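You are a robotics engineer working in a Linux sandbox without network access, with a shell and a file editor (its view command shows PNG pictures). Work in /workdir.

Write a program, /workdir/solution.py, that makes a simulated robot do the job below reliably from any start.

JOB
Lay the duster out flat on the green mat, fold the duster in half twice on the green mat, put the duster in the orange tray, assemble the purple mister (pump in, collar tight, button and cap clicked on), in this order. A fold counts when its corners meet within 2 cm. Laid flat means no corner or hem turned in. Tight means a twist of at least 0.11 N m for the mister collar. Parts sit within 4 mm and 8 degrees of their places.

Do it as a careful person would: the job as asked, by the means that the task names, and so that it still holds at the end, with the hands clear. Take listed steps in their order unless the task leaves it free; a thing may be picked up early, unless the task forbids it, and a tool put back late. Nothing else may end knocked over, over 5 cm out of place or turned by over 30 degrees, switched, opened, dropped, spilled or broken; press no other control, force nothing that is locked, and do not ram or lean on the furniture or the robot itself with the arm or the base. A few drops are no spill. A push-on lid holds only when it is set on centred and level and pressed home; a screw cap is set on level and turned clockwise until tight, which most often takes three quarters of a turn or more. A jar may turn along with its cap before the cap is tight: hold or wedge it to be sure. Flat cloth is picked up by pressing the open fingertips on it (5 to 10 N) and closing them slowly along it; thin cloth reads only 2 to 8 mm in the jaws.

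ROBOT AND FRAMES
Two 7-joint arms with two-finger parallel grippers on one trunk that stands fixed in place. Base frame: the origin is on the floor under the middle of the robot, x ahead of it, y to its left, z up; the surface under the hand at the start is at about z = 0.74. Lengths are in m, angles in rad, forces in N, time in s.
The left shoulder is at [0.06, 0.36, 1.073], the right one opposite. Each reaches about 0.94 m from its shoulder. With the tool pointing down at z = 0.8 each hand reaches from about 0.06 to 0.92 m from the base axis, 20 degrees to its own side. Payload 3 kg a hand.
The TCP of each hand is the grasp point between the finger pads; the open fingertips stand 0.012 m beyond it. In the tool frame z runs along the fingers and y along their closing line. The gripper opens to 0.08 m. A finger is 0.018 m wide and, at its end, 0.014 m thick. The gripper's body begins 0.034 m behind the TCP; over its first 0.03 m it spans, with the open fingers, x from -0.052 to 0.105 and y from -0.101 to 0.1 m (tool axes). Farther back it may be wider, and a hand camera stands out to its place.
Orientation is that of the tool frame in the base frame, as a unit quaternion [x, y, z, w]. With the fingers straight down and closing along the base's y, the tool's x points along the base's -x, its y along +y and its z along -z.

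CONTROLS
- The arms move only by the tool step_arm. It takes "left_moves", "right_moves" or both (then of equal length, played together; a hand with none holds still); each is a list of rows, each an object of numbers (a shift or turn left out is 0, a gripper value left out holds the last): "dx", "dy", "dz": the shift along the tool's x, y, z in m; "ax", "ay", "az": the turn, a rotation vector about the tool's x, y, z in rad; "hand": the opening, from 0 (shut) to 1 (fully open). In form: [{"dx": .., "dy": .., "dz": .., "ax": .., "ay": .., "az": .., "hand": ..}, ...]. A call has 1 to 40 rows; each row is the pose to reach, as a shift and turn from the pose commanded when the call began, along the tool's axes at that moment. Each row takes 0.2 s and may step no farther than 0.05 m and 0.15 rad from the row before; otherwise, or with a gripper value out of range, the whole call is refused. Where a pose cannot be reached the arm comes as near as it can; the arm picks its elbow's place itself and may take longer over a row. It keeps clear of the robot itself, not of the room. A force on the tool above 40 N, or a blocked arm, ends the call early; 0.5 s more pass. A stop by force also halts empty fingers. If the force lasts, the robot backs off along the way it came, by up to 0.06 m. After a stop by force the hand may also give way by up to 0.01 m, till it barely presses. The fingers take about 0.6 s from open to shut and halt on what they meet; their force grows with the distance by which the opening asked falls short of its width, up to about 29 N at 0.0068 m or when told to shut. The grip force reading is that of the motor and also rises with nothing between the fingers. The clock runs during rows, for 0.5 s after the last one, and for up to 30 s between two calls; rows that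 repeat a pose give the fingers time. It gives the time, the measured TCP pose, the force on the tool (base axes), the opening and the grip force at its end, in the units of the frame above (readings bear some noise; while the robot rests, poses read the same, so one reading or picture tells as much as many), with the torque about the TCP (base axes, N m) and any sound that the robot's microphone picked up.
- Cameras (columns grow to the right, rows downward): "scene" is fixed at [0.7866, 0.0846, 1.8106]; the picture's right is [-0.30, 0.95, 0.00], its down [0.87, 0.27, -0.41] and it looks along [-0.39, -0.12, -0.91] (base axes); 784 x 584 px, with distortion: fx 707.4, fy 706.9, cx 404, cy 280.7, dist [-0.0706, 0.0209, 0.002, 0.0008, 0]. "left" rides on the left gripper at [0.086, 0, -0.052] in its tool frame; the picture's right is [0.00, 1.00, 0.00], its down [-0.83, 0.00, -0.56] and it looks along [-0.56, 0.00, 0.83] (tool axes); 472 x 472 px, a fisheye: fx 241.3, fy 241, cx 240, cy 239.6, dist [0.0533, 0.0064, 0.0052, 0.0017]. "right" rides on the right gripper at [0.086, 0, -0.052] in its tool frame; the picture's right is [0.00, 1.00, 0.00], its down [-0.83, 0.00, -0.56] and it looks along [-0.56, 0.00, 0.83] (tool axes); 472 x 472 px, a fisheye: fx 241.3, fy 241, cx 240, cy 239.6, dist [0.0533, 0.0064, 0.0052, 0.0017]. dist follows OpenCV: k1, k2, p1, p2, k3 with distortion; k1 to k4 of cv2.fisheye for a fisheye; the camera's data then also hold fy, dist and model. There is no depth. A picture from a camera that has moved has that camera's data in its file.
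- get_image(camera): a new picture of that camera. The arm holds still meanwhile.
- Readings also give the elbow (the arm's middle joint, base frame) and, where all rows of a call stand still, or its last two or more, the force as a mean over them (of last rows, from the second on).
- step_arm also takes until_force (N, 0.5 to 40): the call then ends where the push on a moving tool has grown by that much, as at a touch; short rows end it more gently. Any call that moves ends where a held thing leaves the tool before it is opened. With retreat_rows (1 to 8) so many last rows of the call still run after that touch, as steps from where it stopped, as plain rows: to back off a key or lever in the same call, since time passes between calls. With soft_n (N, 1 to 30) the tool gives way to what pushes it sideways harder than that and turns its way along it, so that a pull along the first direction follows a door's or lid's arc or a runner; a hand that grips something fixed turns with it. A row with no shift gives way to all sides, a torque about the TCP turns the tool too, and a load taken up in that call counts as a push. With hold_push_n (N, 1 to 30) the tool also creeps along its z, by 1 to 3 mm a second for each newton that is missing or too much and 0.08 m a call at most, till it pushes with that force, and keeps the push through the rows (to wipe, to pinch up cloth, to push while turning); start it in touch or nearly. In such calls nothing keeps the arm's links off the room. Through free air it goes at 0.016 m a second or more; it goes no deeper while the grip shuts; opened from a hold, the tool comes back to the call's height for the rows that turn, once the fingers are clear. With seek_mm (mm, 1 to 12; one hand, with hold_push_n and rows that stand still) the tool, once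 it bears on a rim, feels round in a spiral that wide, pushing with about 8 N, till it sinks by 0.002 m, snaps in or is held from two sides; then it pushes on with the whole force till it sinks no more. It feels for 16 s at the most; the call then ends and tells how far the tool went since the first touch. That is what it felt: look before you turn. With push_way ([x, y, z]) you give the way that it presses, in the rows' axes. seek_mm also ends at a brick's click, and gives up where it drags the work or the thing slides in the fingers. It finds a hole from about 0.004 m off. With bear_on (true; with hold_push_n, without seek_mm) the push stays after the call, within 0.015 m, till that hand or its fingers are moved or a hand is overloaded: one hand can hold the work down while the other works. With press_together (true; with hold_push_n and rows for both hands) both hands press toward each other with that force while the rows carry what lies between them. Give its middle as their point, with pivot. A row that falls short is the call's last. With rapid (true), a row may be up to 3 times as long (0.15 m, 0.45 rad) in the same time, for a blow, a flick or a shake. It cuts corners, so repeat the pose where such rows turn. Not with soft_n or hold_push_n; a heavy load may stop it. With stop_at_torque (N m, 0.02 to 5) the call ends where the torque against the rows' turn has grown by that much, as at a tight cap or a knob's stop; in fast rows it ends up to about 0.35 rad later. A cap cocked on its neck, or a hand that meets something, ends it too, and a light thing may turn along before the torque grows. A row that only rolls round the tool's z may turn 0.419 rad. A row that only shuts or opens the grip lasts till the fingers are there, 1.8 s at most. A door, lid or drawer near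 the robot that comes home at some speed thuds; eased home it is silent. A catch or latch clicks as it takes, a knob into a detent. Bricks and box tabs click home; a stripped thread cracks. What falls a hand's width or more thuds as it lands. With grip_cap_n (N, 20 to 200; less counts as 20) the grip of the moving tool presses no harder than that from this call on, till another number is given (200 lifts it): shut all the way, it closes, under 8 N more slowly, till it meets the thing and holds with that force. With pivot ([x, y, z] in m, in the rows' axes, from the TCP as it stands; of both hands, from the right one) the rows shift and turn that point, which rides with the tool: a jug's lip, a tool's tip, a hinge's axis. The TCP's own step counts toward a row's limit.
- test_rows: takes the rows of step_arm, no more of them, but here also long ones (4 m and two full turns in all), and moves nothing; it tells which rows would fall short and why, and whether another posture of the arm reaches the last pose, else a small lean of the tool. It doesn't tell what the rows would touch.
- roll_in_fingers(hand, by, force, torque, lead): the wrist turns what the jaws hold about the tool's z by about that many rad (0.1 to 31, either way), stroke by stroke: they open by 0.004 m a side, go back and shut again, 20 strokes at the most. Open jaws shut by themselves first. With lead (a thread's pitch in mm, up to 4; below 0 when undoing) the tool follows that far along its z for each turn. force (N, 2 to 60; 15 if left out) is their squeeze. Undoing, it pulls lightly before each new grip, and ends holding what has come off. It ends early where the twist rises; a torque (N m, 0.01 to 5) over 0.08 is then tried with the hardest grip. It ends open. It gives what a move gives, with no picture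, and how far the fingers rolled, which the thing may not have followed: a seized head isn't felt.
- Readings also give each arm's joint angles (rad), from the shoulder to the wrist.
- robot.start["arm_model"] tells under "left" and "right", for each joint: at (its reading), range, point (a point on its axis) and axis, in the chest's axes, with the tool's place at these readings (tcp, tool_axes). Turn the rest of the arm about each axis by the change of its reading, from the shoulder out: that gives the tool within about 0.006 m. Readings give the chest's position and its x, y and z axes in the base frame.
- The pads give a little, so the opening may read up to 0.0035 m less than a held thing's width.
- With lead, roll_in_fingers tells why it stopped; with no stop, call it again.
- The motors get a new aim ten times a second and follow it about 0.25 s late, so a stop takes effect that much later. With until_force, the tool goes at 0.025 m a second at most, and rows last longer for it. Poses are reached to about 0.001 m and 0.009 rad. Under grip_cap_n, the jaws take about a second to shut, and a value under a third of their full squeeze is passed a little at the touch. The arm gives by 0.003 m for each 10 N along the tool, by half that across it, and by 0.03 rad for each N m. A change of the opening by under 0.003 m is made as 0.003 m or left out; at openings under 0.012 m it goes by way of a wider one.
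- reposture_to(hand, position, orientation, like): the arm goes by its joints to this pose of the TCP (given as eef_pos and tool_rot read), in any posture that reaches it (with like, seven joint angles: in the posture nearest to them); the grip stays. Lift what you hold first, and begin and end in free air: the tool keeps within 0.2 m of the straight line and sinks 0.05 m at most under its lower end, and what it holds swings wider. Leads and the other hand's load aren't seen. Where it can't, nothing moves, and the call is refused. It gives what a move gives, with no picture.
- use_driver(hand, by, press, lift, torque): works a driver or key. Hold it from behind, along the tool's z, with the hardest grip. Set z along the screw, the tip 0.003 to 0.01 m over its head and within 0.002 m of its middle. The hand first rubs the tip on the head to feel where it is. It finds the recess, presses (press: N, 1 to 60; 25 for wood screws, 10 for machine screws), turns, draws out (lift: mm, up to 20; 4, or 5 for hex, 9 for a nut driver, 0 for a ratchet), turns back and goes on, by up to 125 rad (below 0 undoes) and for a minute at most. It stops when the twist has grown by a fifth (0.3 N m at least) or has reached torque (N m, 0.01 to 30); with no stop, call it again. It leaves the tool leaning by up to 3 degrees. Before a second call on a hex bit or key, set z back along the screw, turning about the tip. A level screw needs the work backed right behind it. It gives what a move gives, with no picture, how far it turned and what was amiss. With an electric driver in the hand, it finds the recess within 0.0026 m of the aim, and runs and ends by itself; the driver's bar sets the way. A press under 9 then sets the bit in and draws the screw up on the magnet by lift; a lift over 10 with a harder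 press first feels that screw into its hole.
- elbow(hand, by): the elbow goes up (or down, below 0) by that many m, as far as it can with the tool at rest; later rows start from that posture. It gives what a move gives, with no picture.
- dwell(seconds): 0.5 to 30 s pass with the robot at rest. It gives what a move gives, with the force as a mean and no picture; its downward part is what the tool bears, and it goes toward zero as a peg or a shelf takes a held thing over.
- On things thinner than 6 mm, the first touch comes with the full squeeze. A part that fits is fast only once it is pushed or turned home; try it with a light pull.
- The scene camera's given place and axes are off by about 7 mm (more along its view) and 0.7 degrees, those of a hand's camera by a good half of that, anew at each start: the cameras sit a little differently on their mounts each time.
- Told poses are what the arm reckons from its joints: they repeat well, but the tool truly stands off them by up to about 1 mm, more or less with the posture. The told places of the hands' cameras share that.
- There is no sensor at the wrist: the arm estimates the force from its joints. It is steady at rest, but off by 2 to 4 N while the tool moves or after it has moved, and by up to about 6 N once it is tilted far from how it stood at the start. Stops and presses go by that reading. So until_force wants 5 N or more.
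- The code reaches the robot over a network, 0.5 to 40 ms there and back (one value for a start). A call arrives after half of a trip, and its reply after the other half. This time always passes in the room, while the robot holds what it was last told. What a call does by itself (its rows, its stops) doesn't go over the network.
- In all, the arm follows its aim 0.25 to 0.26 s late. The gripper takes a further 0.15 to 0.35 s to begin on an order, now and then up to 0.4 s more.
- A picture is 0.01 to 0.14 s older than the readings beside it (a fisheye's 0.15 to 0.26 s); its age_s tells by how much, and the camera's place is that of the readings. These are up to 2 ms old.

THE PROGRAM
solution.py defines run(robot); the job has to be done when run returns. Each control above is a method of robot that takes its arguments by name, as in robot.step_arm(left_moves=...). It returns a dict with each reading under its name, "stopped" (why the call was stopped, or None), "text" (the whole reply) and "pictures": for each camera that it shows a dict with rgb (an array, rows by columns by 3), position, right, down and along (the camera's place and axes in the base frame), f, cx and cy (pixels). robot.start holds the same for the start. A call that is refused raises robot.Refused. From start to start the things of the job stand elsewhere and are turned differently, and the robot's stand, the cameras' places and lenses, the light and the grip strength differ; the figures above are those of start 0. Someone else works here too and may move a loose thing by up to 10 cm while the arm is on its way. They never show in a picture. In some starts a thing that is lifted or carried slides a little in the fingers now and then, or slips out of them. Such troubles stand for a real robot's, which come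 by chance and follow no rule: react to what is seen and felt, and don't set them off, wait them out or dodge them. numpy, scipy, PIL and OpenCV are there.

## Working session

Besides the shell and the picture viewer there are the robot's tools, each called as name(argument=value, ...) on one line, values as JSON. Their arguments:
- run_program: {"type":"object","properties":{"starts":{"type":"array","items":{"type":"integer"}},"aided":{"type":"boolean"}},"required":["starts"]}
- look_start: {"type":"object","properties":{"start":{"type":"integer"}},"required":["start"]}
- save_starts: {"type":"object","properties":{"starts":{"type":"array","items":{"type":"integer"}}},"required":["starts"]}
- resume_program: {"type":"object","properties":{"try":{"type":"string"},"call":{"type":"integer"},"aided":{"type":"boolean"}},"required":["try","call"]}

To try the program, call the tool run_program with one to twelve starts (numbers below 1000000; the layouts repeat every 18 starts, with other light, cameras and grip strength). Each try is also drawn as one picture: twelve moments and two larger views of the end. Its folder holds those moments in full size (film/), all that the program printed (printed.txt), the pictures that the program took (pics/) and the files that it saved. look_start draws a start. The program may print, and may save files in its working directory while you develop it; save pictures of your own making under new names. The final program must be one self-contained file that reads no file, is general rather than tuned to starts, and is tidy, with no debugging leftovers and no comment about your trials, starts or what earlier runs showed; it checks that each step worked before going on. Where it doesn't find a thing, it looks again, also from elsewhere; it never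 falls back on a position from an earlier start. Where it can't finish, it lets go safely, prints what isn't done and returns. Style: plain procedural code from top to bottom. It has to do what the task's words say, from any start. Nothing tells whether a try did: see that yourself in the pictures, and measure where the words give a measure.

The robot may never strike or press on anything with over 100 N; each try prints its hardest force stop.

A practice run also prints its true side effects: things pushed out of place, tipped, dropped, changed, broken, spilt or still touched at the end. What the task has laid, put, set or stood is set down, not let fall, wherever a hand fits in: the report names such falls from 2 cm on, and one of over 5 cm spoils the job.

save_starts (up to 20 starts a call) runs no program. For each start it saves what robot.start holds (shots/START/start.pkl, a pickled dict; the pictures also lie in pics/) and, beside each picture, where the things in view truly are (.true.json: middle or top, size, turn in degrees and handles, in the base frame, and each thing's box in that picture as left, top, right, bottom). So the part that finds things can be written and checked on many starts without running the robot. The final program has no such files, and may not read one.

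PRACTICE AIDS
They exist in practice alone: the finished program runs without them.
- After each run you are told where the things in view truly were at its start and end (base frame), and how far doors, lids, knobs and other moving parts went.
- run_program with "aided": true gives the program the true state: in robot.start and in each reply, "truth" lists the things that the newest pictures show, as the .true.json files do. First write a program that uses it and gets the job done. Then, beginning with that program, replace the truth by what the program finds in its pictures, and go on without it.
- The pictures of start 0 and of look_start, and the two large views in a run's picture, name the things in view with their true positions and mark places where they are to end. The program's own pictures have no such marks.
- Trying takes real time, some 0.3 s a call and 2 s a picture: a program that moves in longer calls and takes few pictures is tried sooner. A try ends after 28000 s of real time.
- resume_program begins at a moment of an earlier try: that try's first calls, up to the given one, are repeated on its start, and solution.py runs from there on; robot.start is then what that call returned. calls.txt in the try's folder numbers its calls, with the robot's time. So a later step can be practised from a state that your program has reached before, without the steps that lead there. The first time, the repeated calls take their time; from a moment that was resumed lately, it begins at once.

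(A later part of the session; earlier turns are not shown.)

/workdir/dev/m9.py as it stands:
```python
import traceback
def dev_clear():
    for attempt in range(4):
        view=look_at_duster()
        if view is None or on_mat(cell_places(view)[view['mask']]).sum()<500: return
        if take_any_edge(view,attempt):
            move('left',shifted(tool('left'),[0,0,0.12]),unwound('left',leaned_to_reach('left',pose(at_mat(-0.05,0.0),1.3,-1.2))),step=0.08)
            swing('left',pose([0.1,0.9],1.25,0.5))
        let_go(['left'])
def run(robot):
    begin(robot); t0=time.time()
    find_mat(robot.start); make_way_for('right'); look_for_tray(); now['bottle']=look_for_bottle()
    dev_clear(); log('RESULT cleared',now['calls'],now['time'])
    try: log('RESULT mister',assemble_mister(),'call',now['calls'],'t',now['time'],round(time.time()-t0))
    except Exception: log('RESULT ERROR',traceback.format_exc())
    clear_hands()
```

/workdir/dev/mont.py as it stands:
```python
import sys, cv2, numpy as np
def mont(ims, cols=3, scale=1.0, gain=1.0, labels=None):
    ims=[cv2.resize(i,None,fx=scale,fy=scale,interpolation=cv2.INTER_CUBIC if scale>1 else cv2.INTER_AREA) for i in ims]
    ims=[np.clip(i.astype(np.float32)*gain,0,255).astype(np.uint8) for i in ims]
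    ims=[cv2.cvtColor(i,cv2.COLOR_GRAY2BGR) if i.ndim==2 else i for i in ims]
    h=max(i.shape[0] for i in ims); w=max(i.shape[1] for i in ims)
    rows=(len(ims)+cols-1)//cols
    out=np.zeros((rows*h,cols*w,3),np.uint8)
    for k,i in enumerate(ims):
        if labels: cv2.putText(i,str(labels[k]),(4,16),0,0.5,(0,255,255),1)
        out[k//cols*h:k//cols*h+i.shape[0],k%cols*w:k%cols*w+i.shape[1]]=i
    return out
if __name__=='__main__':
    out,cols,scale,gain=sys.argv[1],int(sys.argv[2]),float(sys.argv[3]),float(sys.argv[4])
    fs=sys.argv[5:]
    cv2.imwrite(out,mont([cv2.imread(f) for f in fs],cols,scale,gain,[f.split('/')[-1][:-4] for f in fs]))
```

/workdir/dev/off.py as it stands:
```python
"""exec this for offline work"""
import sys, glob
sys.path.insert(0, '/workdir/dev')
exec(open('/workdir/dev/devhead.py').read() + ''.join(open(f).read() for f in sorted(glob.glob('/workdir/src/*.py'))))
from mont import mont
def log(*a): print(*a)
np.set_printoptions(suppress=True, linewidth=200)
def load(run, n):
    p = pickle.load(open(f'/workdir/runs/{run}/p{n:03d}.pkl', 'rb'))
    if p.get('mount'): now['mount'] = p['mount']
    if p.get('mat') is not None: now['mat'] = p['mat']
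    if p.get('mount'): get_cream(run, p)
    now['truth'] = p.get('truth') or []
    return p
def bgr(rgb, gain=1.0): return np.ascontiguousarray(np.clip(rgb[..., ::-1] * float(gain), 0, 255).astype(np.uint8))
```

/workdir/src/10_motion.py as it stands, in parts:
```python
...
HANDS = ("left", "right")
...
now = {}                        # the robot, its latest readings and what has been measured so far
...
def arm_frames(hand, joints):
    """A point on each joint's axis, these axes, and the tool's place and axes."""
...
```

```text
truly, at the start (base frame, m): duster middle [0.579, -0.021, 0.759], its own corners [[0.546, -0.074, 0.744], [0.495, -0.019, 0.761], [0.651, 0.033, 0.744], [0.644, -0.108, 0.744]], 25% lying open; green mat top [0.575, 0.018, 0.743], turned 90.0 degrees; duster tray top [0.685, -0.3, 0.744], turned -90.0 degrees; mister pump middle [0.509, -0.385, 0.817], turned -90.0 degrees; mister collar middle [0.417, -0.22, 0.76], turned 165.0 degrees; spray button middle [0.57, -0.351, 0.748], turned 91.0 degrees; mister cap middle [0.388, -0.427, 0.755], turned -100.0 degrees; salt pot middle [0.505, -0.475, 0.767], turned 90.0 degrees; turmeric pot middle [0.425, -0.475, 0.767], turned 90.0 degrees; mister bottle middle [0.49, -0.238, 0.81], turned -90.0 degrees; coriander pot middle [0.585, -0.475, 0.767], turned 90.0 degrees; pepper pot middle [0.505, -0.557, 0.767], turned 90.0 degrees; cardamom pot middle [0.425, -0.557, 0.767], turned 90.0 degrees; mister board middle [0.475, -0.3, 0.786], turned -90.0 degrees; chilli pot middle [0.585, -0.557, 0.767], turned 90.0 degrees; cumin pot middle [0.665, -0.475, 0.767], turned 90.0 degrees
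truly, at the end (base frame, m): duster middle [0.071, 0.933, 0.008], its own corners [[0.169, 0.831, 0.002], [0.107, 0.79, 0.002], [-0.103, 0.952, 0.001], [-0.044, 0.995, 0.001]], 47% lying open; green mat top [0.575, 0.018, 0.743], turned 90.0 degrees; duster tray top [0.687, -0.3, 0.744], turned -89.0 degrees; mister pump middle [0.493, -0.237, 0.83], turned 154.0 degrees; mister collar middle [0.492, -0.237, 0.872], turned 168.0 degrees; spray button middle [0.493, -0.237, 0.899], turned -135.0 degrees; mister cap middle [0.492, -0.237, 0.896], turned 30.0 degrees; turmeric pot middle [0.425, -0.475, 0.767], turned 90.0 degrees; brown carton back bottom flap middle [0.446, 0.47, 0.751], turned to 0.0 degrees (shut 90.0, open 0.0); mister bottle middle [0.492, -0.237, 0.81], turned 154.0 degrees; salt pot middle [0.505, -0.475, 0.767], turned 90.0 degrees; brown carton right bottom flap middle [0.45, 0.44, 0.744], turned to -0.0 degrees (shut 90.0, open 0.0); cardamom pot middle [0.425, -0.557, 0.767], turned 90.0 degrees; mister board middle [0.476, -0.3, 0.786], turned -90.0 degrees; brown carton back wall middle [0.535, 0.47, 0.751], turned to 178.0 degrees (shut 90.0, open 0.0); brown carton right wall middle [0.535, 0.44, 0.744], turned to 2.0 degrees (shut 90.0, open 0.0)
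truly, parts that move: brown carton back bottom flap turns from 90 (shut) to 0 (open) degrees: 0 at the start, 0 to 0 on the way, 0 at the end; brown carton right bottom flap turns from 90 (shut) to 0 (open) degrees: -0 at the start, -0 to -0 on the way, -0 at the end; brown carton back wall turns from 90 (shut) to 0 (open) degrees: 178 at the start, 178 to 178 on the way, 178 at the end; brown carton right wall turns from 90 (shut) to 0 (open) degrees: 2 at the start, 2 to 2 on the way, 2 at the end; brown carton front bottom flap turns from 90 (shut) to 0 (open) degrees: 0 at the start, 0 to 0 on the way, 0 at the end; brown carton back top flap turns from 90 (shut) to 0 (open) degrees: 0 at the start, 0 to 0 on the way, 0 at the end; brown carton left bottom flap turns from 90 (shut) to 0 (open) degrees: 0 at the start, 0 to 0 on the way, 0 at the end

start 71: the program ran to its end; ended at 496 s after 380 calls; force stops 1, the hardest at 40 N; side effects: duster on the floor; picture: runs/094_start71/film.png
truly, at the start (base frame, m): duster middle [0.712, 0.16, 0.763], its own corners [[0.653, 0.123, 0.744], [0.639, 0.204, 0.752], [0.807, 0.166, 0.744], [0.764, 0.104, 0.744]], 25% lying open; green mat top [0.675, 0.168, 0.743], turned 90.0 degrees; duster tray top [0.814, -0.162, 0.744], turned -84.0 degrees; mister pump middle [0.609, -0.235, 0.817], turned -90.0 degrees; mister collar middle [0.52, -0.088, 0.76], turned 137.0 degrees; spray button middle [0.464, -0.234, 0.748], turned 146.0 degrees; mister cap middle [0.551, -0.206, 0.762], turned -91.0 degrees; mister bottle middle [0.59, -0.088, 0.81], turned -90.0 degrees; salt pot middle [0.605, -0.325, 0.767], turned 90.0 degrees; mister board middle [0.575, -0.15, 0.786], turned -90.0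 degrees; turmeric pot middle [0.525, -0.325, 0.767], turned 90.0 degrees; coriander pot middle [0.685, -0.325, 0.767], turned 90.0 degrees; cumin pot middle [0.765, -0.325, 0.767], turned 90.0 degrees; pepper pot middle [0.605, -0.407, 0.767], turned 90.0 degrees; cardamom pot middle [0.525, -0.407, 0.767], turned 90.0 degrees; chilli pot middle [0.685, -0.407, 0.767], turned 90.0 degrees
truly, at the end (base frame, m): duster middle [0.069, 0.876, 0.01], its own corners [[0.097, 0.789, 0.001], [-0.067, 0.732, 0.001], [-0.041, 0.956, 0.001], [0.201, 1.014, 0.001]], 64% lying open; green mat top [0.675, 0.168, 0.743], turned 90.0 degrees; duster tray top [0.814, -0.162, 0.744], turned -84.0 degrees; mister pump middle [0.592, -0.086, 0.83], turned -24.0 degrees; mister collar middle [0.591, -0.086, 0.872], turned 173.0 degrees; spray button middle [0.592, -0.086, 0.899], turned 147.0 degrees; mister cap middle [0.591, -0.086, 0.896], turned -15.0 degrees; turmeric pot middle [0.525, -0.325, 0.767], turned 90.0 degrees; brown carton back bottom flap middle [0.546, 0.62, 0.751], turned to 0.0 degrees (shut 90.0, open 0.0); brown carton right bottom flap middle [0.55, 0.59, 0.744], turned to -0.0 degrees (shut 90.0, open 0.0); cardamom pot middle [0.525, -0.407, 0.767], turned 90.0 degrees; mister bottle middle [0.591, -0.086, 0.81], turned -26.0 degrees; salt pot middle [0.605, -0.325, 0.767], turned 90.0 degrees; mister board middle [0.576, -0.148, 0.786], turned -90.0 degrees; pepper pot middle [0.605, -0.407, 0.767], turned 90.0 degrees; brown carton back wall middle [0.635, 0.62, 0.751], turned to 178.0 degrees (shut 90.0, open 0.0)
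truly, parts that move: brown carton back bottom flap turns from 90 (shut) to 0 (open) degrees: 0 at the start, 0 to 0 on the way, 0 at the end; brown carton right bottom flap turns from 90 (shut) to 0 (open) degrees: -0 at the start, -0 to -0 on the way, -0 at the end; brown carton back wall turns from 90 (shut) to 0 (open) degrees: 178 at the start, 178 to 178 on the way, 178 at the end; brown carton right wall turns from 90 (shut) to 0 (open) degrees: 2 at the start, 2 to 2 on the way, 2 at the end; brown carton front bottom flap turns from 90 (shut) to 0 (open) degrees: 0 at the start, 0 to 0 on the way, 0 at the end; brown carton left bottom flap turns from 90 (shut) to 0 (open) degrees: 0 at the start, 0 to 0 on the way, 0 at the end
```

```bash
cd /workdir; grep -H '^RESULT' runs/094_start*/log.txt | cut -c1-150
```

```text
runs/094_start54/log.txt:RESULT cleared 63 77.0
runs/094_start54/log.txt:RESULT mister None call 384 t 507.9 1072
runs/094_start55/log.txt:RESULT cleared 63 78.3
runs/094_start55/log.txt:RESULT mister None call 414 t 549.3 1109
runs/094_start57/log.txt:RESULT cleared 63 79.6
runs/094_start57/log.txt:RESULT mister None call 385 t 514.2 1054
runs/094_start58/log.txt:RESULT cleared 63 77.8
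runs/094_start58/log.txt:RESULT mister None call 385 t 503.9 1082
runs/094_start60/log.txt:RESULT cleared 48 48.9
runs/094_start60/log.txt:RESULT mister None call 393 t 508.5 1011
runs/094_start61/log.txt:RESULT cleared 63 80.9
runs/094_start61/log.txt:RESULT mister None call 379 t 497.8 1039
runs/094_start63/log.txt:RESULT cleared 63 77.7
runs/094_start63/log.txt:RESULT mister None call 420 t 562.5 1151
runs/094_start65/log.txt:RESULT cleared 63 87.2
runs/094_start65/log.txt:RESULT mister None call 407 t 533.8 1160
runs/094_start66/log.txt:RESULT cleared 63 74.9
runs/094_start66/log.txt:RESULT mister None call 377 t 495.0 1034
runs/094_start67/log.txt:RESULT cleared 63 80.0
runs/094_start67/log.txt:RESULT mister the mister's button is not on call 919 t 1186.5 2459
runs/094_start69/log.txt:RESULT cleared 63 80.1
runs/094_start69/log.txt:RESULT mister None call 405 t 555.4 1154
runs/094_start71/log.txt:RESULT cleared 63 83.1
runs/094_start71/log.txt:RESULT mister None call 376 t 488.6 1037
```

```bash
cd /workdir; for s in 54 55 57 58 60 61 63 65 66 67 69 71; do echo "== $s $(grep -E '^STROKE ' runs/094_start$s/log.txt | sed 's/.*\] \([0-9]*\) \([-0-9.]*\) \[.* \(0\.8[0-9]*\) *\].*/\1:\2:\3/' | tr '\n' ' ')"; done; awk '/^PLAN button/{f=1} f' runs/094_start67/log.txt | grep -E '^(PLAN|GRIPPED|HELD|AIM|PECK|PUSHED|CLOSE|ON|FOUND (bottle|button))' | cut -c1-190 | head -50
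```

```text
== 54 6:-0.009:0.8806 12:-0.001:0.8785 18:0.091:0.8761 24:0.125:0.8773 30:0.201:0.8767 
== 55 6:-0.018:0.8804 12:0.027:0.8783 17:0.037:0.8749 18:0.037:0.8752 21:0.093:0.8723 22:0.121:0.8765 23:0.145:0.8755 
== 57 6:-0.005:0.8805 12:0.01:0.8784 18:0.08:0.8706 19:0.11:0.8753 20:0.152:0.8755 
== 58 6:0.001:0.8799 12:-0.047:0.8788 18:0.041:0.876 24:0.129:0.8762 30:0.165:0.8735 
== 60 6:-0.012:0.8805 12:0.026:0.878 18:0.152:0.8753 24:0.238:0.8755 
== 61 6:-0.016:0.8796 12:-0.011:0.8785 18:0.141:0.875 19:0.171:0.875 20:0.219:0.8748 
== 63 4:0.0:0.881 10:-0.004:0.878 16:-0.011:0.8767 18:0.091:0.8743 20:0.217:0.8748 
== 65 6:-0.027:0.8806 12:0.014:0.8779 18:0.076:0.8753 24:0.142:0.8778 
== 66 4:0.0:0.8819 10:0.034:0.8793 16:0.061:0.8768 19:0.245:0.8738 21:0.295:0.8727 
== 67 6:-0.008:0.8812 12:-0.002:0.8789 17:0.048:0.8752 19:0.192:0.8729 20:0.206:0.8756 
== 69 6:0.005:0.8809 12:0.015:0.8783 17:0.061:0.8756 19:0.153:0.8755 20:0.155:0.8755 
== 71 6:0.003:0.8805 12:0.003:0.879 17:0.069:0.875 18:0.079:0.8749 24:0.149:0.8729 
PLAN button right [ 0.569 -0.187  0.76   3.089 -0.121  0.206] fit -0.85 clear 0.001 held [-0.004   0.      0.0135  0.9801 -0.     -0.1987] ready False
CLOSE button p42 [-0.5  0.3  0. ] 0.29 [-0.1 -0.9  0.2] [ 0.3 -1.2  0.2] True
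GRIPPED button p43 call 250 err(tool) [ 0.5 -0.1  0.9] seen [-0. -0.  0.  0.  0. -0.] 0.0 true ([0.562, -0.188, 0.749], 90) bottle [0.49, -0.037] pump [0.49, -0.037, 0.83]
FOUND button [ 0.5491  0.1475  0.7504  0.9219  0.3869 -0.0182] [0.9, 0.89, 0.83] [0.89, 0.85, 0.83, 0.67, 0.61, 0.39, 0.38, 0.37]
PLAN button right [ 0.545  0.146  0.761  3.545  0.314 -0.736] fit 5.86 clear 0.015 held [-0.004  -0.      0.0105 -0.6967 -0.     -0.7174] ready True
CLOSE button p49 [-1.7 -0.2  0. ] 0.98 [-0.6 -0.7 -0.2] [ 1.1 -0.5 -0.2] False
GRIPPED button p50 call 289 err(tool) [-0.2  0.6 -0. ] seen [-3.5  0.6  1.4 -1.5 -0.3  1.5] 0.93 true ([0.548, 0.148, 0.751], 90) bottle [0.499, -0.044] pump [0.501, -0.047, 0.833]
HELD button p51 [-0.9  0.1 -0.7  0.1 -0.5 -0.1] 0.22 err felt [-0.1 -0.3  0.3] seen [-1.2 -0.2 -0.4] 0.0152
HELD button p52 [-0.8  0.2 -0.6  0.1 -0.  -0.1] 0.1 err felt [-0.2  0.1 -0.3] seen [-1.1  0.4 -0.9] 0.0152
AIM button [ 0.501 -0.032  0.903  3.534 -0.295  0.712] [-1.9 -2.9] 0.1 [-19.   14.3  -2. ] survey [-8.1  8.2 -3.5]
PECK button [0. 0.] [0.7 0.1 2.8] False
PUSHED button [1.4 0.5 2.3] [-0.5, -3.3, 14.5] False
PECK button [0. 0.] [-0.   0.5  2.2] False
PUSHED button [1.1 1.  1.4] [-0.3, -2.6, 15.2] False
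PECK button [0. 0.] [-0.   0.   2.3] False
PUSHED button [0.9 1.4 1.5] [-0.4, -4.5, 15.3] False
PECK button [0. 0.] [-0.  -0.3  2.3] False
PUSHED button [0.9 0.6 1.7] [-0.5, -3.9, 14.7] False
PECK button [-0.2 -0.1] [-0.2  0.3  2.8] False
PUSHED button [0.9 0.6 2.3] [-1.4, -3.4, 14.6] False
PECK button [-0.2 -0.1] [-0.   0.2  2.4] False
PUSHED button [0.4 0.7 1.9] [-1.1, -3.6, 13.8] False
PECK button [-0.4 -0.2] [-0.8 -0.1  2.3] False
PUSHED button [0.8 0.9 1.5] [-2.1, -4.0, 16.5] False
PECK button [-0.4 -0.2] [-0.5  0.4  2.2] False
PUSHED button [1.2 0.9 1.3] [-2.7, -3.3, 15.8] False
PECK button [-0.4 -0.2] [-0.3 -0.1  2.1] False
PUSHED button [0.5 0.2 1.4] [-2.0, -3.1, 14.8] False
PECK button [-0.5 -0.2] [-0.2 -0.1  2.1] False
PUSHED button [0.7 0.  1.6] [-1.3, -3.4, 13.6] False
PECK button [-0.5 -0.2] [0.3 0.1 2.8] False
PUSHED button [0.6 0.7 1.9] [-1.0, -4.5, 14.4] False
PECK button [-0.5 -0.2] [-0.9  0.   2.2] False
PUSHED button [0.4 0.2 1.5] [-1.9, -4.1, 15.5] False
PECK button [-0.6 -0.3] [-0.3  0.4  2.6] False
PUSHED button [0.7 0.7 2. ] [-1.3, -5.0, 14.6] False
PECK button [-0.6 -0.3] [0.2 0.2 3.3] False
PUSHED button [1.2 1.  2.1] [-1.8, -2.9, 16.2] False
PECK button [-0.6 -0.3] [-0.   0.   3.3] False
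PUSHED button [0.8 0.8 2.2] [-1.5, -2.6, 14.8] False
PECK button [-0.6 -0.3] [-0.2  0.2  3.4] False
PUSHED button [0.4 0.1 2.7] [-1.9, -3.3, 14.5] False
PECK button [-0.7 -0.3] [-0.6  0.4  3.2] False
PUSHED button [0.4 1.  2.3] [-0.4, -5.1, 15.2] False
PECK button [-0.7 -0.3] [-0.1 -0.2  3.1] False
PUSHED button [0.9 0.8 2.2] [0.2, -3.3, 13.2] False
PECK button [-0.7 -0.3] [-0.   0.   2.9] False
PUSHED button [0.9 1.1 1.8] [-0.4, -3.5, 14.4] False
PECK button [-0.7 -0.3] [-1.3  0.6  2.8] False
PUSHED button [0.1 1.3 2. ] [-1.4, -2.6, 14.7] False
```

```bash
cd /workdir; awk '/^PLAN button/{f=1} f' runs/094_start67/log.txt | sed 's/ J\[[^]]*\]//; s/reposture_to n0 {[^}]*}/repos/; s/stops so far.*//' | cut -c1-170 | head -62 | grep -v HOLLOW; python3 - <<'E'
import pickle
for n in range(41,52):
    p=pickle.load(open(f'/workdir/runs/094_start67/p{n:03d}.pkl','rb'))
    print(n,p['call'],[(t['name'][-6:],t['centre'],t['tilt']) for t in p['truth'] if t['name'] in('mister bottle','mister board')])
E
```

```text
PLAN button right [ 0.569 -0.187  0.76   3.089 -0.121  0.206] fit -0.85 clear 0.001 held [-0.004   0.      0.0135  0.9801 -0.     -0.1987] ready False
#241 t=328.5 (12s)  n1  L [0.4002, 0.6375, 1.0801] [-0.0, 0.0, 0.0] F[-2.0, -1.5, 1.7] w0.0802 
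#242 t=330.0 (3s)  n1  R [0.4799, -0.0973, 0.9522] [3.3, -0.02, 0.1] F[0.1, -1.5, -0.6] w0.0277 
#243 t=330.7 (1s)  n1  R [0.4801, -0.0971, 0.9926] [3.3, -0.02, 0.1] F[-0.5, -0.8, -0.3] w0.0277 
#244 t=331.9 (2s) repos R [0.5696, -0.1868, 0.9933] [3.09, -0.12, 0.2] F[-0.8, -1.2, 0.1] w0.0277 
#245 t=333.8 (3s)  n7  R [0.568, -0.1868, 0.8053] [3.09, -0.12, 0.2] F[-1.0, -2.5, -0.2] w0.0277 
#246 image right -> p042
CLOSE button p42 [-0.5  0.3  0. ] 0.29 [-0.1 -0.9  0.2] [ 0.3 -1.2  0.2] True
#247 t=336.1 (2s)  n2 {'until_force': 8} R [0.5693, -0.1874, 0.7636] [3.09, -0.12, 0.21] F[-0.8, -1.2, -0.1] w0.0277 
#248 t=337.0 (2s)  n2  R [0.5687, -0.1866, 0.7607] [3.09, -0.12, 0.2] F[-1.2, -1.0, 0.2] w0.0277 
#249 t=338.3 (3s)  n1 {'grip_cap_n': 20} R [0.5687, -0.1866, 0.7606] [3.09, -0.12, 0.2] F[-1.0, -1.1, 0.3] w0.0148 
#250 image right -> p043
GRIPPED button p43 call 250 err(tool) [ 0.5 -0.1  0.9] seen [-0. -0.  0.  0.  0. -0.] 0.0 true ([0.562, -0.188, 0.749], 90) bottle [0.49, -0.037] pump [0.49, -0.037, 0.83
#251 t=340.1 (4s)  n6  R [0.568, -0.1864, 0.9953] [3.09, -0.12, 0.2] F[-1.7, -0.8, -1.3] w0.0148 
#252 t=342.4 (5s) repos R [0.5558, 0.1503, 0.9958] [3.51, -0.07, 0.19] F[0.0, -3.4, -0.9] w0.0148 
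#253 t=344.1 (4s)  n6  R [0.5556, 0.1499, 0.8221] [3.51, -0.07, 0.19] F[-0.4, -1.4, 0.2] w0.0148 
#254 t=347.0 (6s)  n2 {'until_force': 5} R [0.5552, 0.1497, 0.7632] [3.51, -0.07, 0.19] F[-1.1, -1.9, 0.2] w0.0148 
#255 t=348.1 (3s)  n1  R [0.5552, 0.1497, 0.7631] [3.51, -0.07, 0.19] F[-1.2, -1.8, 0.2] w0.0277 
#256 t=349.6 (2s)  n5  R [0.5555, 0.1496, 0.9033] [3.51, -0.07, 0.19] F[-1.4, -2.8, -2.2] w0.0277 
#257 t=350.4 (1s)  n1  L [0.4, 0.6377, 1.0802] [0.0, 0.0, 0.0] F[0.1, -1.8, 1.2] w0.0802 
#258 t=351.3 (1s)  n2  R [0.5561, 0.1497, 0.9894] [3.51, -0.07, 0.19] F[-1.4, -2.7, -0.9] w0.0277 
#259 t=357.8 (7s) repos R [0.5026, 0.1825, 0.9902] [-0.65, -0.06, -0.08] F[-0.4, -0.8, -0.6] w0.0277 
#260 t=359.2 (2s)  n2  R [0.5016, 0.1828, 0.9514] [-0.65, -0.07, -0.08] F[-1.4, -1.7, -0.2] w0.0798 
#261 image right -> p044
#262 t=360.1 (1s)  n1  R [0.5016, 0.1826, 0.9909] [-0.65, -0.06, -0.08] F[-1.7, -1.4, -0.3] w0.0798 
#263 t=362.1 (3s) repos R [0.5792, 0.1369, 0.9906] [0.0, 0.06, 0.34] F[-1.3, -2.6, -0.7] w0.0798 
#264 t=363.0 (1s)  n2  R [0.5783, 0.1383, 0.953] [0.0, 0.04, 0.35] F[-0.8, -1.9, -0.3] w0.0798 
#265 image right -> p045
#266 t=363.8 (1s)  n1  R [0.5783, 0.1386, 0.9894] [-0.0, 0.05, 0.34] F[-0.2, -1.9, -0.9] w0.0798 
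#267 t=365.9 (2s) repos R [0.513, 0.1026, 0.99] [0.8, 0.07, -0.07] F[-1.1, -1.2, 0.1] w0.0798 
#268 t=366.8 (2s)  n2  R [0.5133, 0.1032, 0.9522] [0.8, 0.07, -0.07] F[-0.7, -1.3, 0.2] w0.0798 
#269 image right -> p046
#270 t=367.6 (1s)  n1  R [0.5129, 0.1028, 0.9897] [0.8, 0.07, -0.07] F[0.1, -0.7, -0.7] w0.0798 
#271 t=370.4 (5s) repos R [0.5859, 0.0912, 0.9897] [2.2, 0.08, 0.06] F[-1.4, -1.0, -0.9] w0.0798 
#272 t=371.3 (1s)  n2  R [0.5864, 0.0909, 0.9528] [2.2, 0.09, 0.06] F[-1.5, -2.7, -0.3] w0.0798 
#273 image right -> p047
#274 t=372.0 (1s)  n1  R [0.5868, 0.0909, 0.9888] [2.2, 0.09, 0.06] F[-0.8, -1.0, -1.2] w0.0798 
#275 t=374.1 (3s) repos R [0.5807, 0.1635, 0.9899] [3.3, -0.02, 0.1] F[-0.8, -3.3, 0.0] w0.0798 
#276 t=375.0 (1s)  n2  R [0.5793, 0.1631, 0.9518] [3.29, -0.02, 0.1] F[0.6, -2.2, -0.7] w0.0798 
#277 image right -> p048
FOUND button [ 0.5491  0.1475  0.7504  0.9219  0.3869 -0.0182] [0.9, 0.89, 0.83] [0.89, 0.85, 0.83, 0.67, 0.61, 0.39, 0.38, 0.37]
FOUND cap [ 0.4302  0.4722  0.7636  0.0264 -0.5457  0.8376] [0.57, 0.54, 0.17] [0.48, 0.41, 0.38, 0.37, 0.36, 0.31, 0.29, 0.26]
PLAN button right [ 0.545  0.146  0.761  3.545  0.314 -0.736] fit 5.86 clear 0.015 held [-0.004  -0.      0.0105 -0.6967 -0.     -0.7174] ready True
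#278 t=381.1 (6s)  n1  L [0.4, 0.6377, 1.0802] [0.0, 0.0, 0.0] F[-1.4, -0.4, 0.1] w0.0802 
#279 t=383.4 (3s)  n1  R [0.5795, 0.163, 0.9521] [3.29, -0.02, 0.1] F[0.6, -1.8, -0.2] w0.0285 
#280 t=384.1 (1s)  n1  R [0.579, 0.1628, 0.9901] [3.29, -0.02, 0.1] F[-0.6, -1.0, -0.4] w0.0285 
#281 t=386.7 (3s) repos R [0.5446, 0.1456, 0.9901] [3.54, 0.31, -0.74] F[-0.1, 0.5, 0.3] w0.0285 
#282 t=388.6 (4s)  n7  R [0.5438, 0.1459, 0.8062] [3.55, 0.32, -0.73] F[-1.6, -0.6, -0.6] w0.0285 
#283 image right -> p049
CLOSE button p49 [-1.7 -0.2  0. ] 0.98 [-0.6 -0.7 -0.2] [ 1.1 -0.5 -0.2] False
#284 t=391.0 (5s)  n2 {'until_force': 8} R [0.5468, 0.15, 0.7743] [3.55, 0.33, -0.75] F[-2.9, -0.8, -0.5] w0.0285 | the right forearm leant on something, up to 38 N harde
#285 t=392.6 (3s)  n2  R [0.5414, 0.1546, 0.7841] [3.55, 0.33, -0.75] F[-0.7, -1.2, -1.1] w0.0285 | the right forearm leant on something, up to 45 N hardest press of base
41 240 [('bottle', [0.49, -0.037, 0.81], 0), (' board', [0.475, -0.099, 0.786], 0)]
42 246 [(' board', [0.475, -0.099, 0.786], 0), ('bottle', [0.49, -0.037, 0.81], 0)]
43 250 [(' board', [0.475, -0.099, 0.786], 0), ('bottle', [0.49, -0.037, 0.81], 0)]
44 261 [('bottle', [0.49, -0.037, 0.81], 0), (' board', [0.475, -0.099, 0.786], 0)]
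45 265 [('bottle', [0.49, -0.037, 0.81], 0), (' board', [0.475, -0.099, 0.786], 0)]
46 269 [('bottle', [0.49, -0.037, 0.81], 0), (' board', [0.475, -0.099, 0.786], 0)]
47 273 [('bottle', [0.49, -0.037, 0.81], 0), (' board', [0.475, -0.099, 0.786], 0)]
48 277 [('bottle', [0.49, -0.037, 0.81], 0), (' board', [0.475, -0.099, 0.786], 0)]
49 283 [('bottle', [0.49, -0.037, 0.81], 0), (' board', [0.475, -0.099, 0.786], 0)]
50 289 [('bottle', [0.499, -0.044, 0.814], 12), (' board', [0.476, -0.099, 0.786], 0)]
51 293 [('bottle', [0.499, -0.044, 0.814], 12), (' board', [0.476, -0.099, 0.786], 0)]
```

```bash
cd /workdir; grep -h '^AIM' runs/094_start*/log.txt | sed 's/AIM \([a-z]*\) \[[^]]*\] \[[^]]*\] \([0-9.]*\).*/\1 \2/' | sort | awk '{a[$1]=a[$1]" "$2} END{for(k in a)print k,a[k]}'; grep -c 'leant' runs/094_start*/log.txt runs/090_start*/log.txt | tr '\n' ' '; grep -h 'leant' runs/090_start*/log.txt | sed 's/.*| //' | cut -c1-80 | sort | uniq -c | head; cat > dev/c2.py <<'E'
exec(open('/workdir/dev/off.py').read())
st=pickle.load(open(glob.glob('/workdir/shots/*/start.pkl')[0],'rb'))
now.update({k:v for k,v in st.items() if k!='pictures'})
import re
for d in sorted(glob.glob('/workdir/runs/094_start*')):
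    b=[t for t in pickle.load(open(d+'/p011.pkl','rb'))['truth'] if t['name']=='mister bottle']
    if not b: continue
    top=np.r_[b[0]['centre'][:2],0.89]
    f=open(d+'/moves.pkl','rb'); rows=[]; n=0
    while True:
        try: c,a,r=pickle.load(f)
        except EOFError: break
        n+=1
        if d.endswith('67') and n>290: break
        for h in HANDS:
            if h+'_joint angles' not in r: continue
            pts=arm_frames(h,np.array(r[h+'_joint angles']))[0]
            line=pts[3]+np.linspace(0,1,30)[:,None]*(pts[5]-pts[3])
            dist=np.linalg.norm(line-top,axis=1); rows.append((round(dist.min(),3),n,h[0],int(dist.argmin())))
    print(d[-2:],sorted(rows)[:3] if not d.endswith('67') else [r for r in rows if r[1] in range(281,290) and r[2]=='r'])
E
python3 dev/c2.py
```

```text
cap  0.3 0.45 0.48 0.49 0.5 0.5 0.51 0.57 0.57 0.61 0.63 0.67
pump  0.82 0.83 0.85 0.86 0.87 0.87 0.88 0.88 0.89 0.89 0.89 0.91
button  0.1 0.24 0.61 0.65 0.73 0.87 0.88 0.88 0.9 0.91 0.92 0.93 0.93
collar  0.49 0.52 0.52 0.53 0.56 0.57 0.57 0.58 0.61 0.63 0.65 0.66
runs/094_start54/log.txt:0 runs/094_start55/log.txt:0 runs/094_start57/log.txt:0 runs/094_start58/log.txt:0 runs/094_start60/log.txt:0 runs/094_start61/log.txt:0 runs/094_start63/log.txt:0 runs/094_start65/log.txt:0 runs/094_start66/log.txt:0 runs/094_start67/log.txt:2 runs/094_start69/log.txt:0 runs/094_start71/log.txt:0 runs/090_start36/log.txt:0 runs/090_start38/log.txt:0 runs/090_start40/log.txt:1 runs/090_start41/log.txt:0 runs/090_start42/log.txt:0 runs/090_start43/log.txt:0 runs/090_start46/log.txt:0 runs/090_start47/log.txt:0 runs/090_start49/log.txt:0 runs/090_start50/log.txt:0 runs/090_start51/log.txt:0 runs/090_start53/log.txt:0       1 the right forearm leant on something, up to 6 N stops so far: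 9, the hardest at 
54 [(np.float64(0.146), 321, 'r', 29), (np.float64(0.147), 320, 'r', 29), (np.float64(0.155), 319, 'r', 29)]
55 [(np.float64(0.176), 379, 'r', 29), (np.float64(0.176), 380, 'r', 29), (np.float64(0.178), 378, 'r', 29)]
57 [(np.float64(0.144), 137, 'r', 29), (np.float64(0.144), 139, 'r', 29), (np.float64(0.144), 140, 'r', 29)]
58 [(np.float64(0.134), 316, 'r', 27), (np.float64(0.135), 317, 'r', 27), (np.float64(0.169), 315, 'r', 29)]
60 [(np.float64(0.109), 123, 'l', 29), (np.float64(0.11), 122, 'l', 29), (np.float64(0.11), 124, 'l', 29)]
61 [(np.float64(0.142), 301, 'r', 29), (np.float64(0.142), 302, 'r', 29), (np.float64(0.142), 303, 'r', 29)]
63 [(np.float64(0.151), 304, 'r', 29), (np.float64(0.151), 305, 'r', 29), (np.float64(0.183), 303, 'r', 29)]
65 [(np.float64(0.096), 339, 'r', 29), (np.float64(0.096), 340, 'r', 29), (np.float64(0.125), 135, 'r', 29)]
66 [(np.float64(0.155), 297, 'r', 28), (np.float64(0.157), 296, 'r', 28), (np.float64(0.165), 288, 'r', 29)]
67 [(np.float64(0.255), 281, 'r', 29), (np.float64(0.13), 282, 'r', 29), (np.float64(0.114), 284, 'r', 29), (np.float64(0.124), 285, 'r', 29), (np.float64(0.107), 286, 'r', 29), (np.float64(0.107), 287, 'r', 29), (np.float64(0.107), 288, 'r', 29)]
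69 [(np.float64(0.129), 248, 'r', 29), (np.float64(0.129), 250, 'r', 29), (np.float64(0.13), 249, 'r', 29)]
71 [(np.float64(0.164), 132, 'r', 29), (np.float64(0.165), 131, 'r', 29), (np.float64(0.165), 133, 'r', 29)]
```

```bash
cd /workdir; cat > dev/c2.py <<'E'
exec(open('/workdir/dev/off.py').read())
st=pickle.load(open(glob.glob('/workdir/shots/*/start.pkl')[0],'rb'))
now.update({k:v for k,v in st.items() if k!='pictures'})
for s,ns in ((67,(282,284,285,286)),(65,(339,135)),(60,(123,)),(58,(316,)),(69,(248,)),(61,(301,)),(54,(321,))):
    d=f'/workdir/runs/094_start{s}'
    b=[t for t in pickle.load(open(d+'/p011.pkl','rb'))['truth'] if t['name']=='mister bottle']
    top=np.r_[b[0]['centre'][:2],0.89]
    f=open(d+'/moves.pkl','rb'); n=0
    while n<max(ns):
        c,a,r=pickle.load(f); n+=1
        if n in ns:
            h='left' if s==60 else 'right'
            pts,sp,tcp,m=arm_frames(h,np.array(r[h+'_joint angles']))
            F=np.array([sp[4],sp[5],np.cross(sp[4],sp[5])])
            print(s,n,'top in wrist frame',(F@(top-pts[5])).round(3),'p4',(F@(pts[4]-pts[5])).round(3),'p3',(F@(pts[3]-pts[5])).round(3),'p6',(F@(pts[6]-pts[5])).round(3),'tcp',(F@(tcp-pts[5])).round(3),'wrist z',pts[5][2].round(3),'up',F[:,2].round(2))
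E
python3 dev/c2.py
```

```text
67 282 top in wrist frame [ 0.056  0.115 -0.024] p4 [-0. -0.  0.] p3 [-0.384  0.075  0.034] p6 [0.127 0.    0.056] tcp [0.223 0.    0.029] wrist z 0.991 up [-0.8  -0.55 -0.26]
67 284 top in wrist frame [ 0.028  0.108 -0.023] p4 [ 0. -0.  0.] p3 [-0.384  0.072  0.04 ] p6 [0.129 0.    0.052] tcp [0.224 0.    0.022] wrist z 0.962 up [-0.81 -0.51 -0.29]
67 285 top in wrist frame [ 0.036  0.115 -0.031] p4 [ 0. -0. -0.] p3 [-0.384  0.073  0.039] p6 [0.129 0.    0.051] tcp [0.224 0.    0.02 ] wrist z 0.97 up [-0.81 -0.52 -0.28]
67 286 top in wrist frame [ 0.023  0.101 -0.029] p4 [ 0.  0. -0.] p3 [-0.384  0.072  0.041] p6 [0.129 0.    0.05 ] tcp [0.224 0.    0.019] wrist z 0.951 up [-0.82 -0.5  -0.28]
65 135 top in wrist frame [ 0.076  0.071 -0.07 ] p4 [0. 0. 0.] p3 [-0.384 -0.007 -0.082] p6 [ 0.137  0.    -0.019] tcp [ 0.205  0.    -0.093] wrist z 0.989 up [-0.86  0.04  0.51]
65 339 top in wrist frame [ 0.032 -0.089 -0.016] p4 [ 0. -0.  0.] p3 [-0.384 -0.066 -0.05 ] p6 [ 0.131  0.    -0.044] tcp [ 0.184  0.    -0.129] wrist z 0.962 up [-0.84  0.46  0.3 ]
60 123 top in wrist frame [-0.057  0.089  0.028] p4 [-0.  0. -0.] p3 [ 0.384 -0.006  0.082] p6 [-0.136 -0.    -0.027] tcp [-0.224 -0.     0.02 ] wrist z 0.949 up [ 0.77  0.04 -0.64]
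58 316 top in wrist frame [ 0.003 -0.07  -0.117] p4 [ 0. -0.  0.] p3 [-0.384 -0.01  -0.082] p6 [0.137 0.    0.022] tcp [ 0.223  0.    -0.029] wrist z 0.962 up [-0.83  0.08  0.55]
69 248 top in wrist frame [ 0.077  0.103 -0.   ] p4 [0. 0. 0.] p3 [-0.384  0.003 -0.082] p6 [0.128 0.    0.053] tcp [0.224 0.    0.024] wrist z 0.964 up [-0.96 -0.    0.29]
61 301 top in wrist frame [0.108 0.092 0.013] p4 [-0.  0.  0.] p3 [-0.384  0.    -0.083] p6 [0.136 0.    0.024] tcp [ 0.224  0.    -0.024] wrist z 0.986 up [-0.93  0.    0.36]
54 321 top in wrist frame [ 0.06  -0.058 -0.12 ] p4 [-0. -0.  0.] p3 [-0.384  0.016 -0.081] p6 [0.126 0.    0.057] tcp [0.223 0.    0.03 ] wrist z 0.991 up [-0.9  -0.08  0.43]
```

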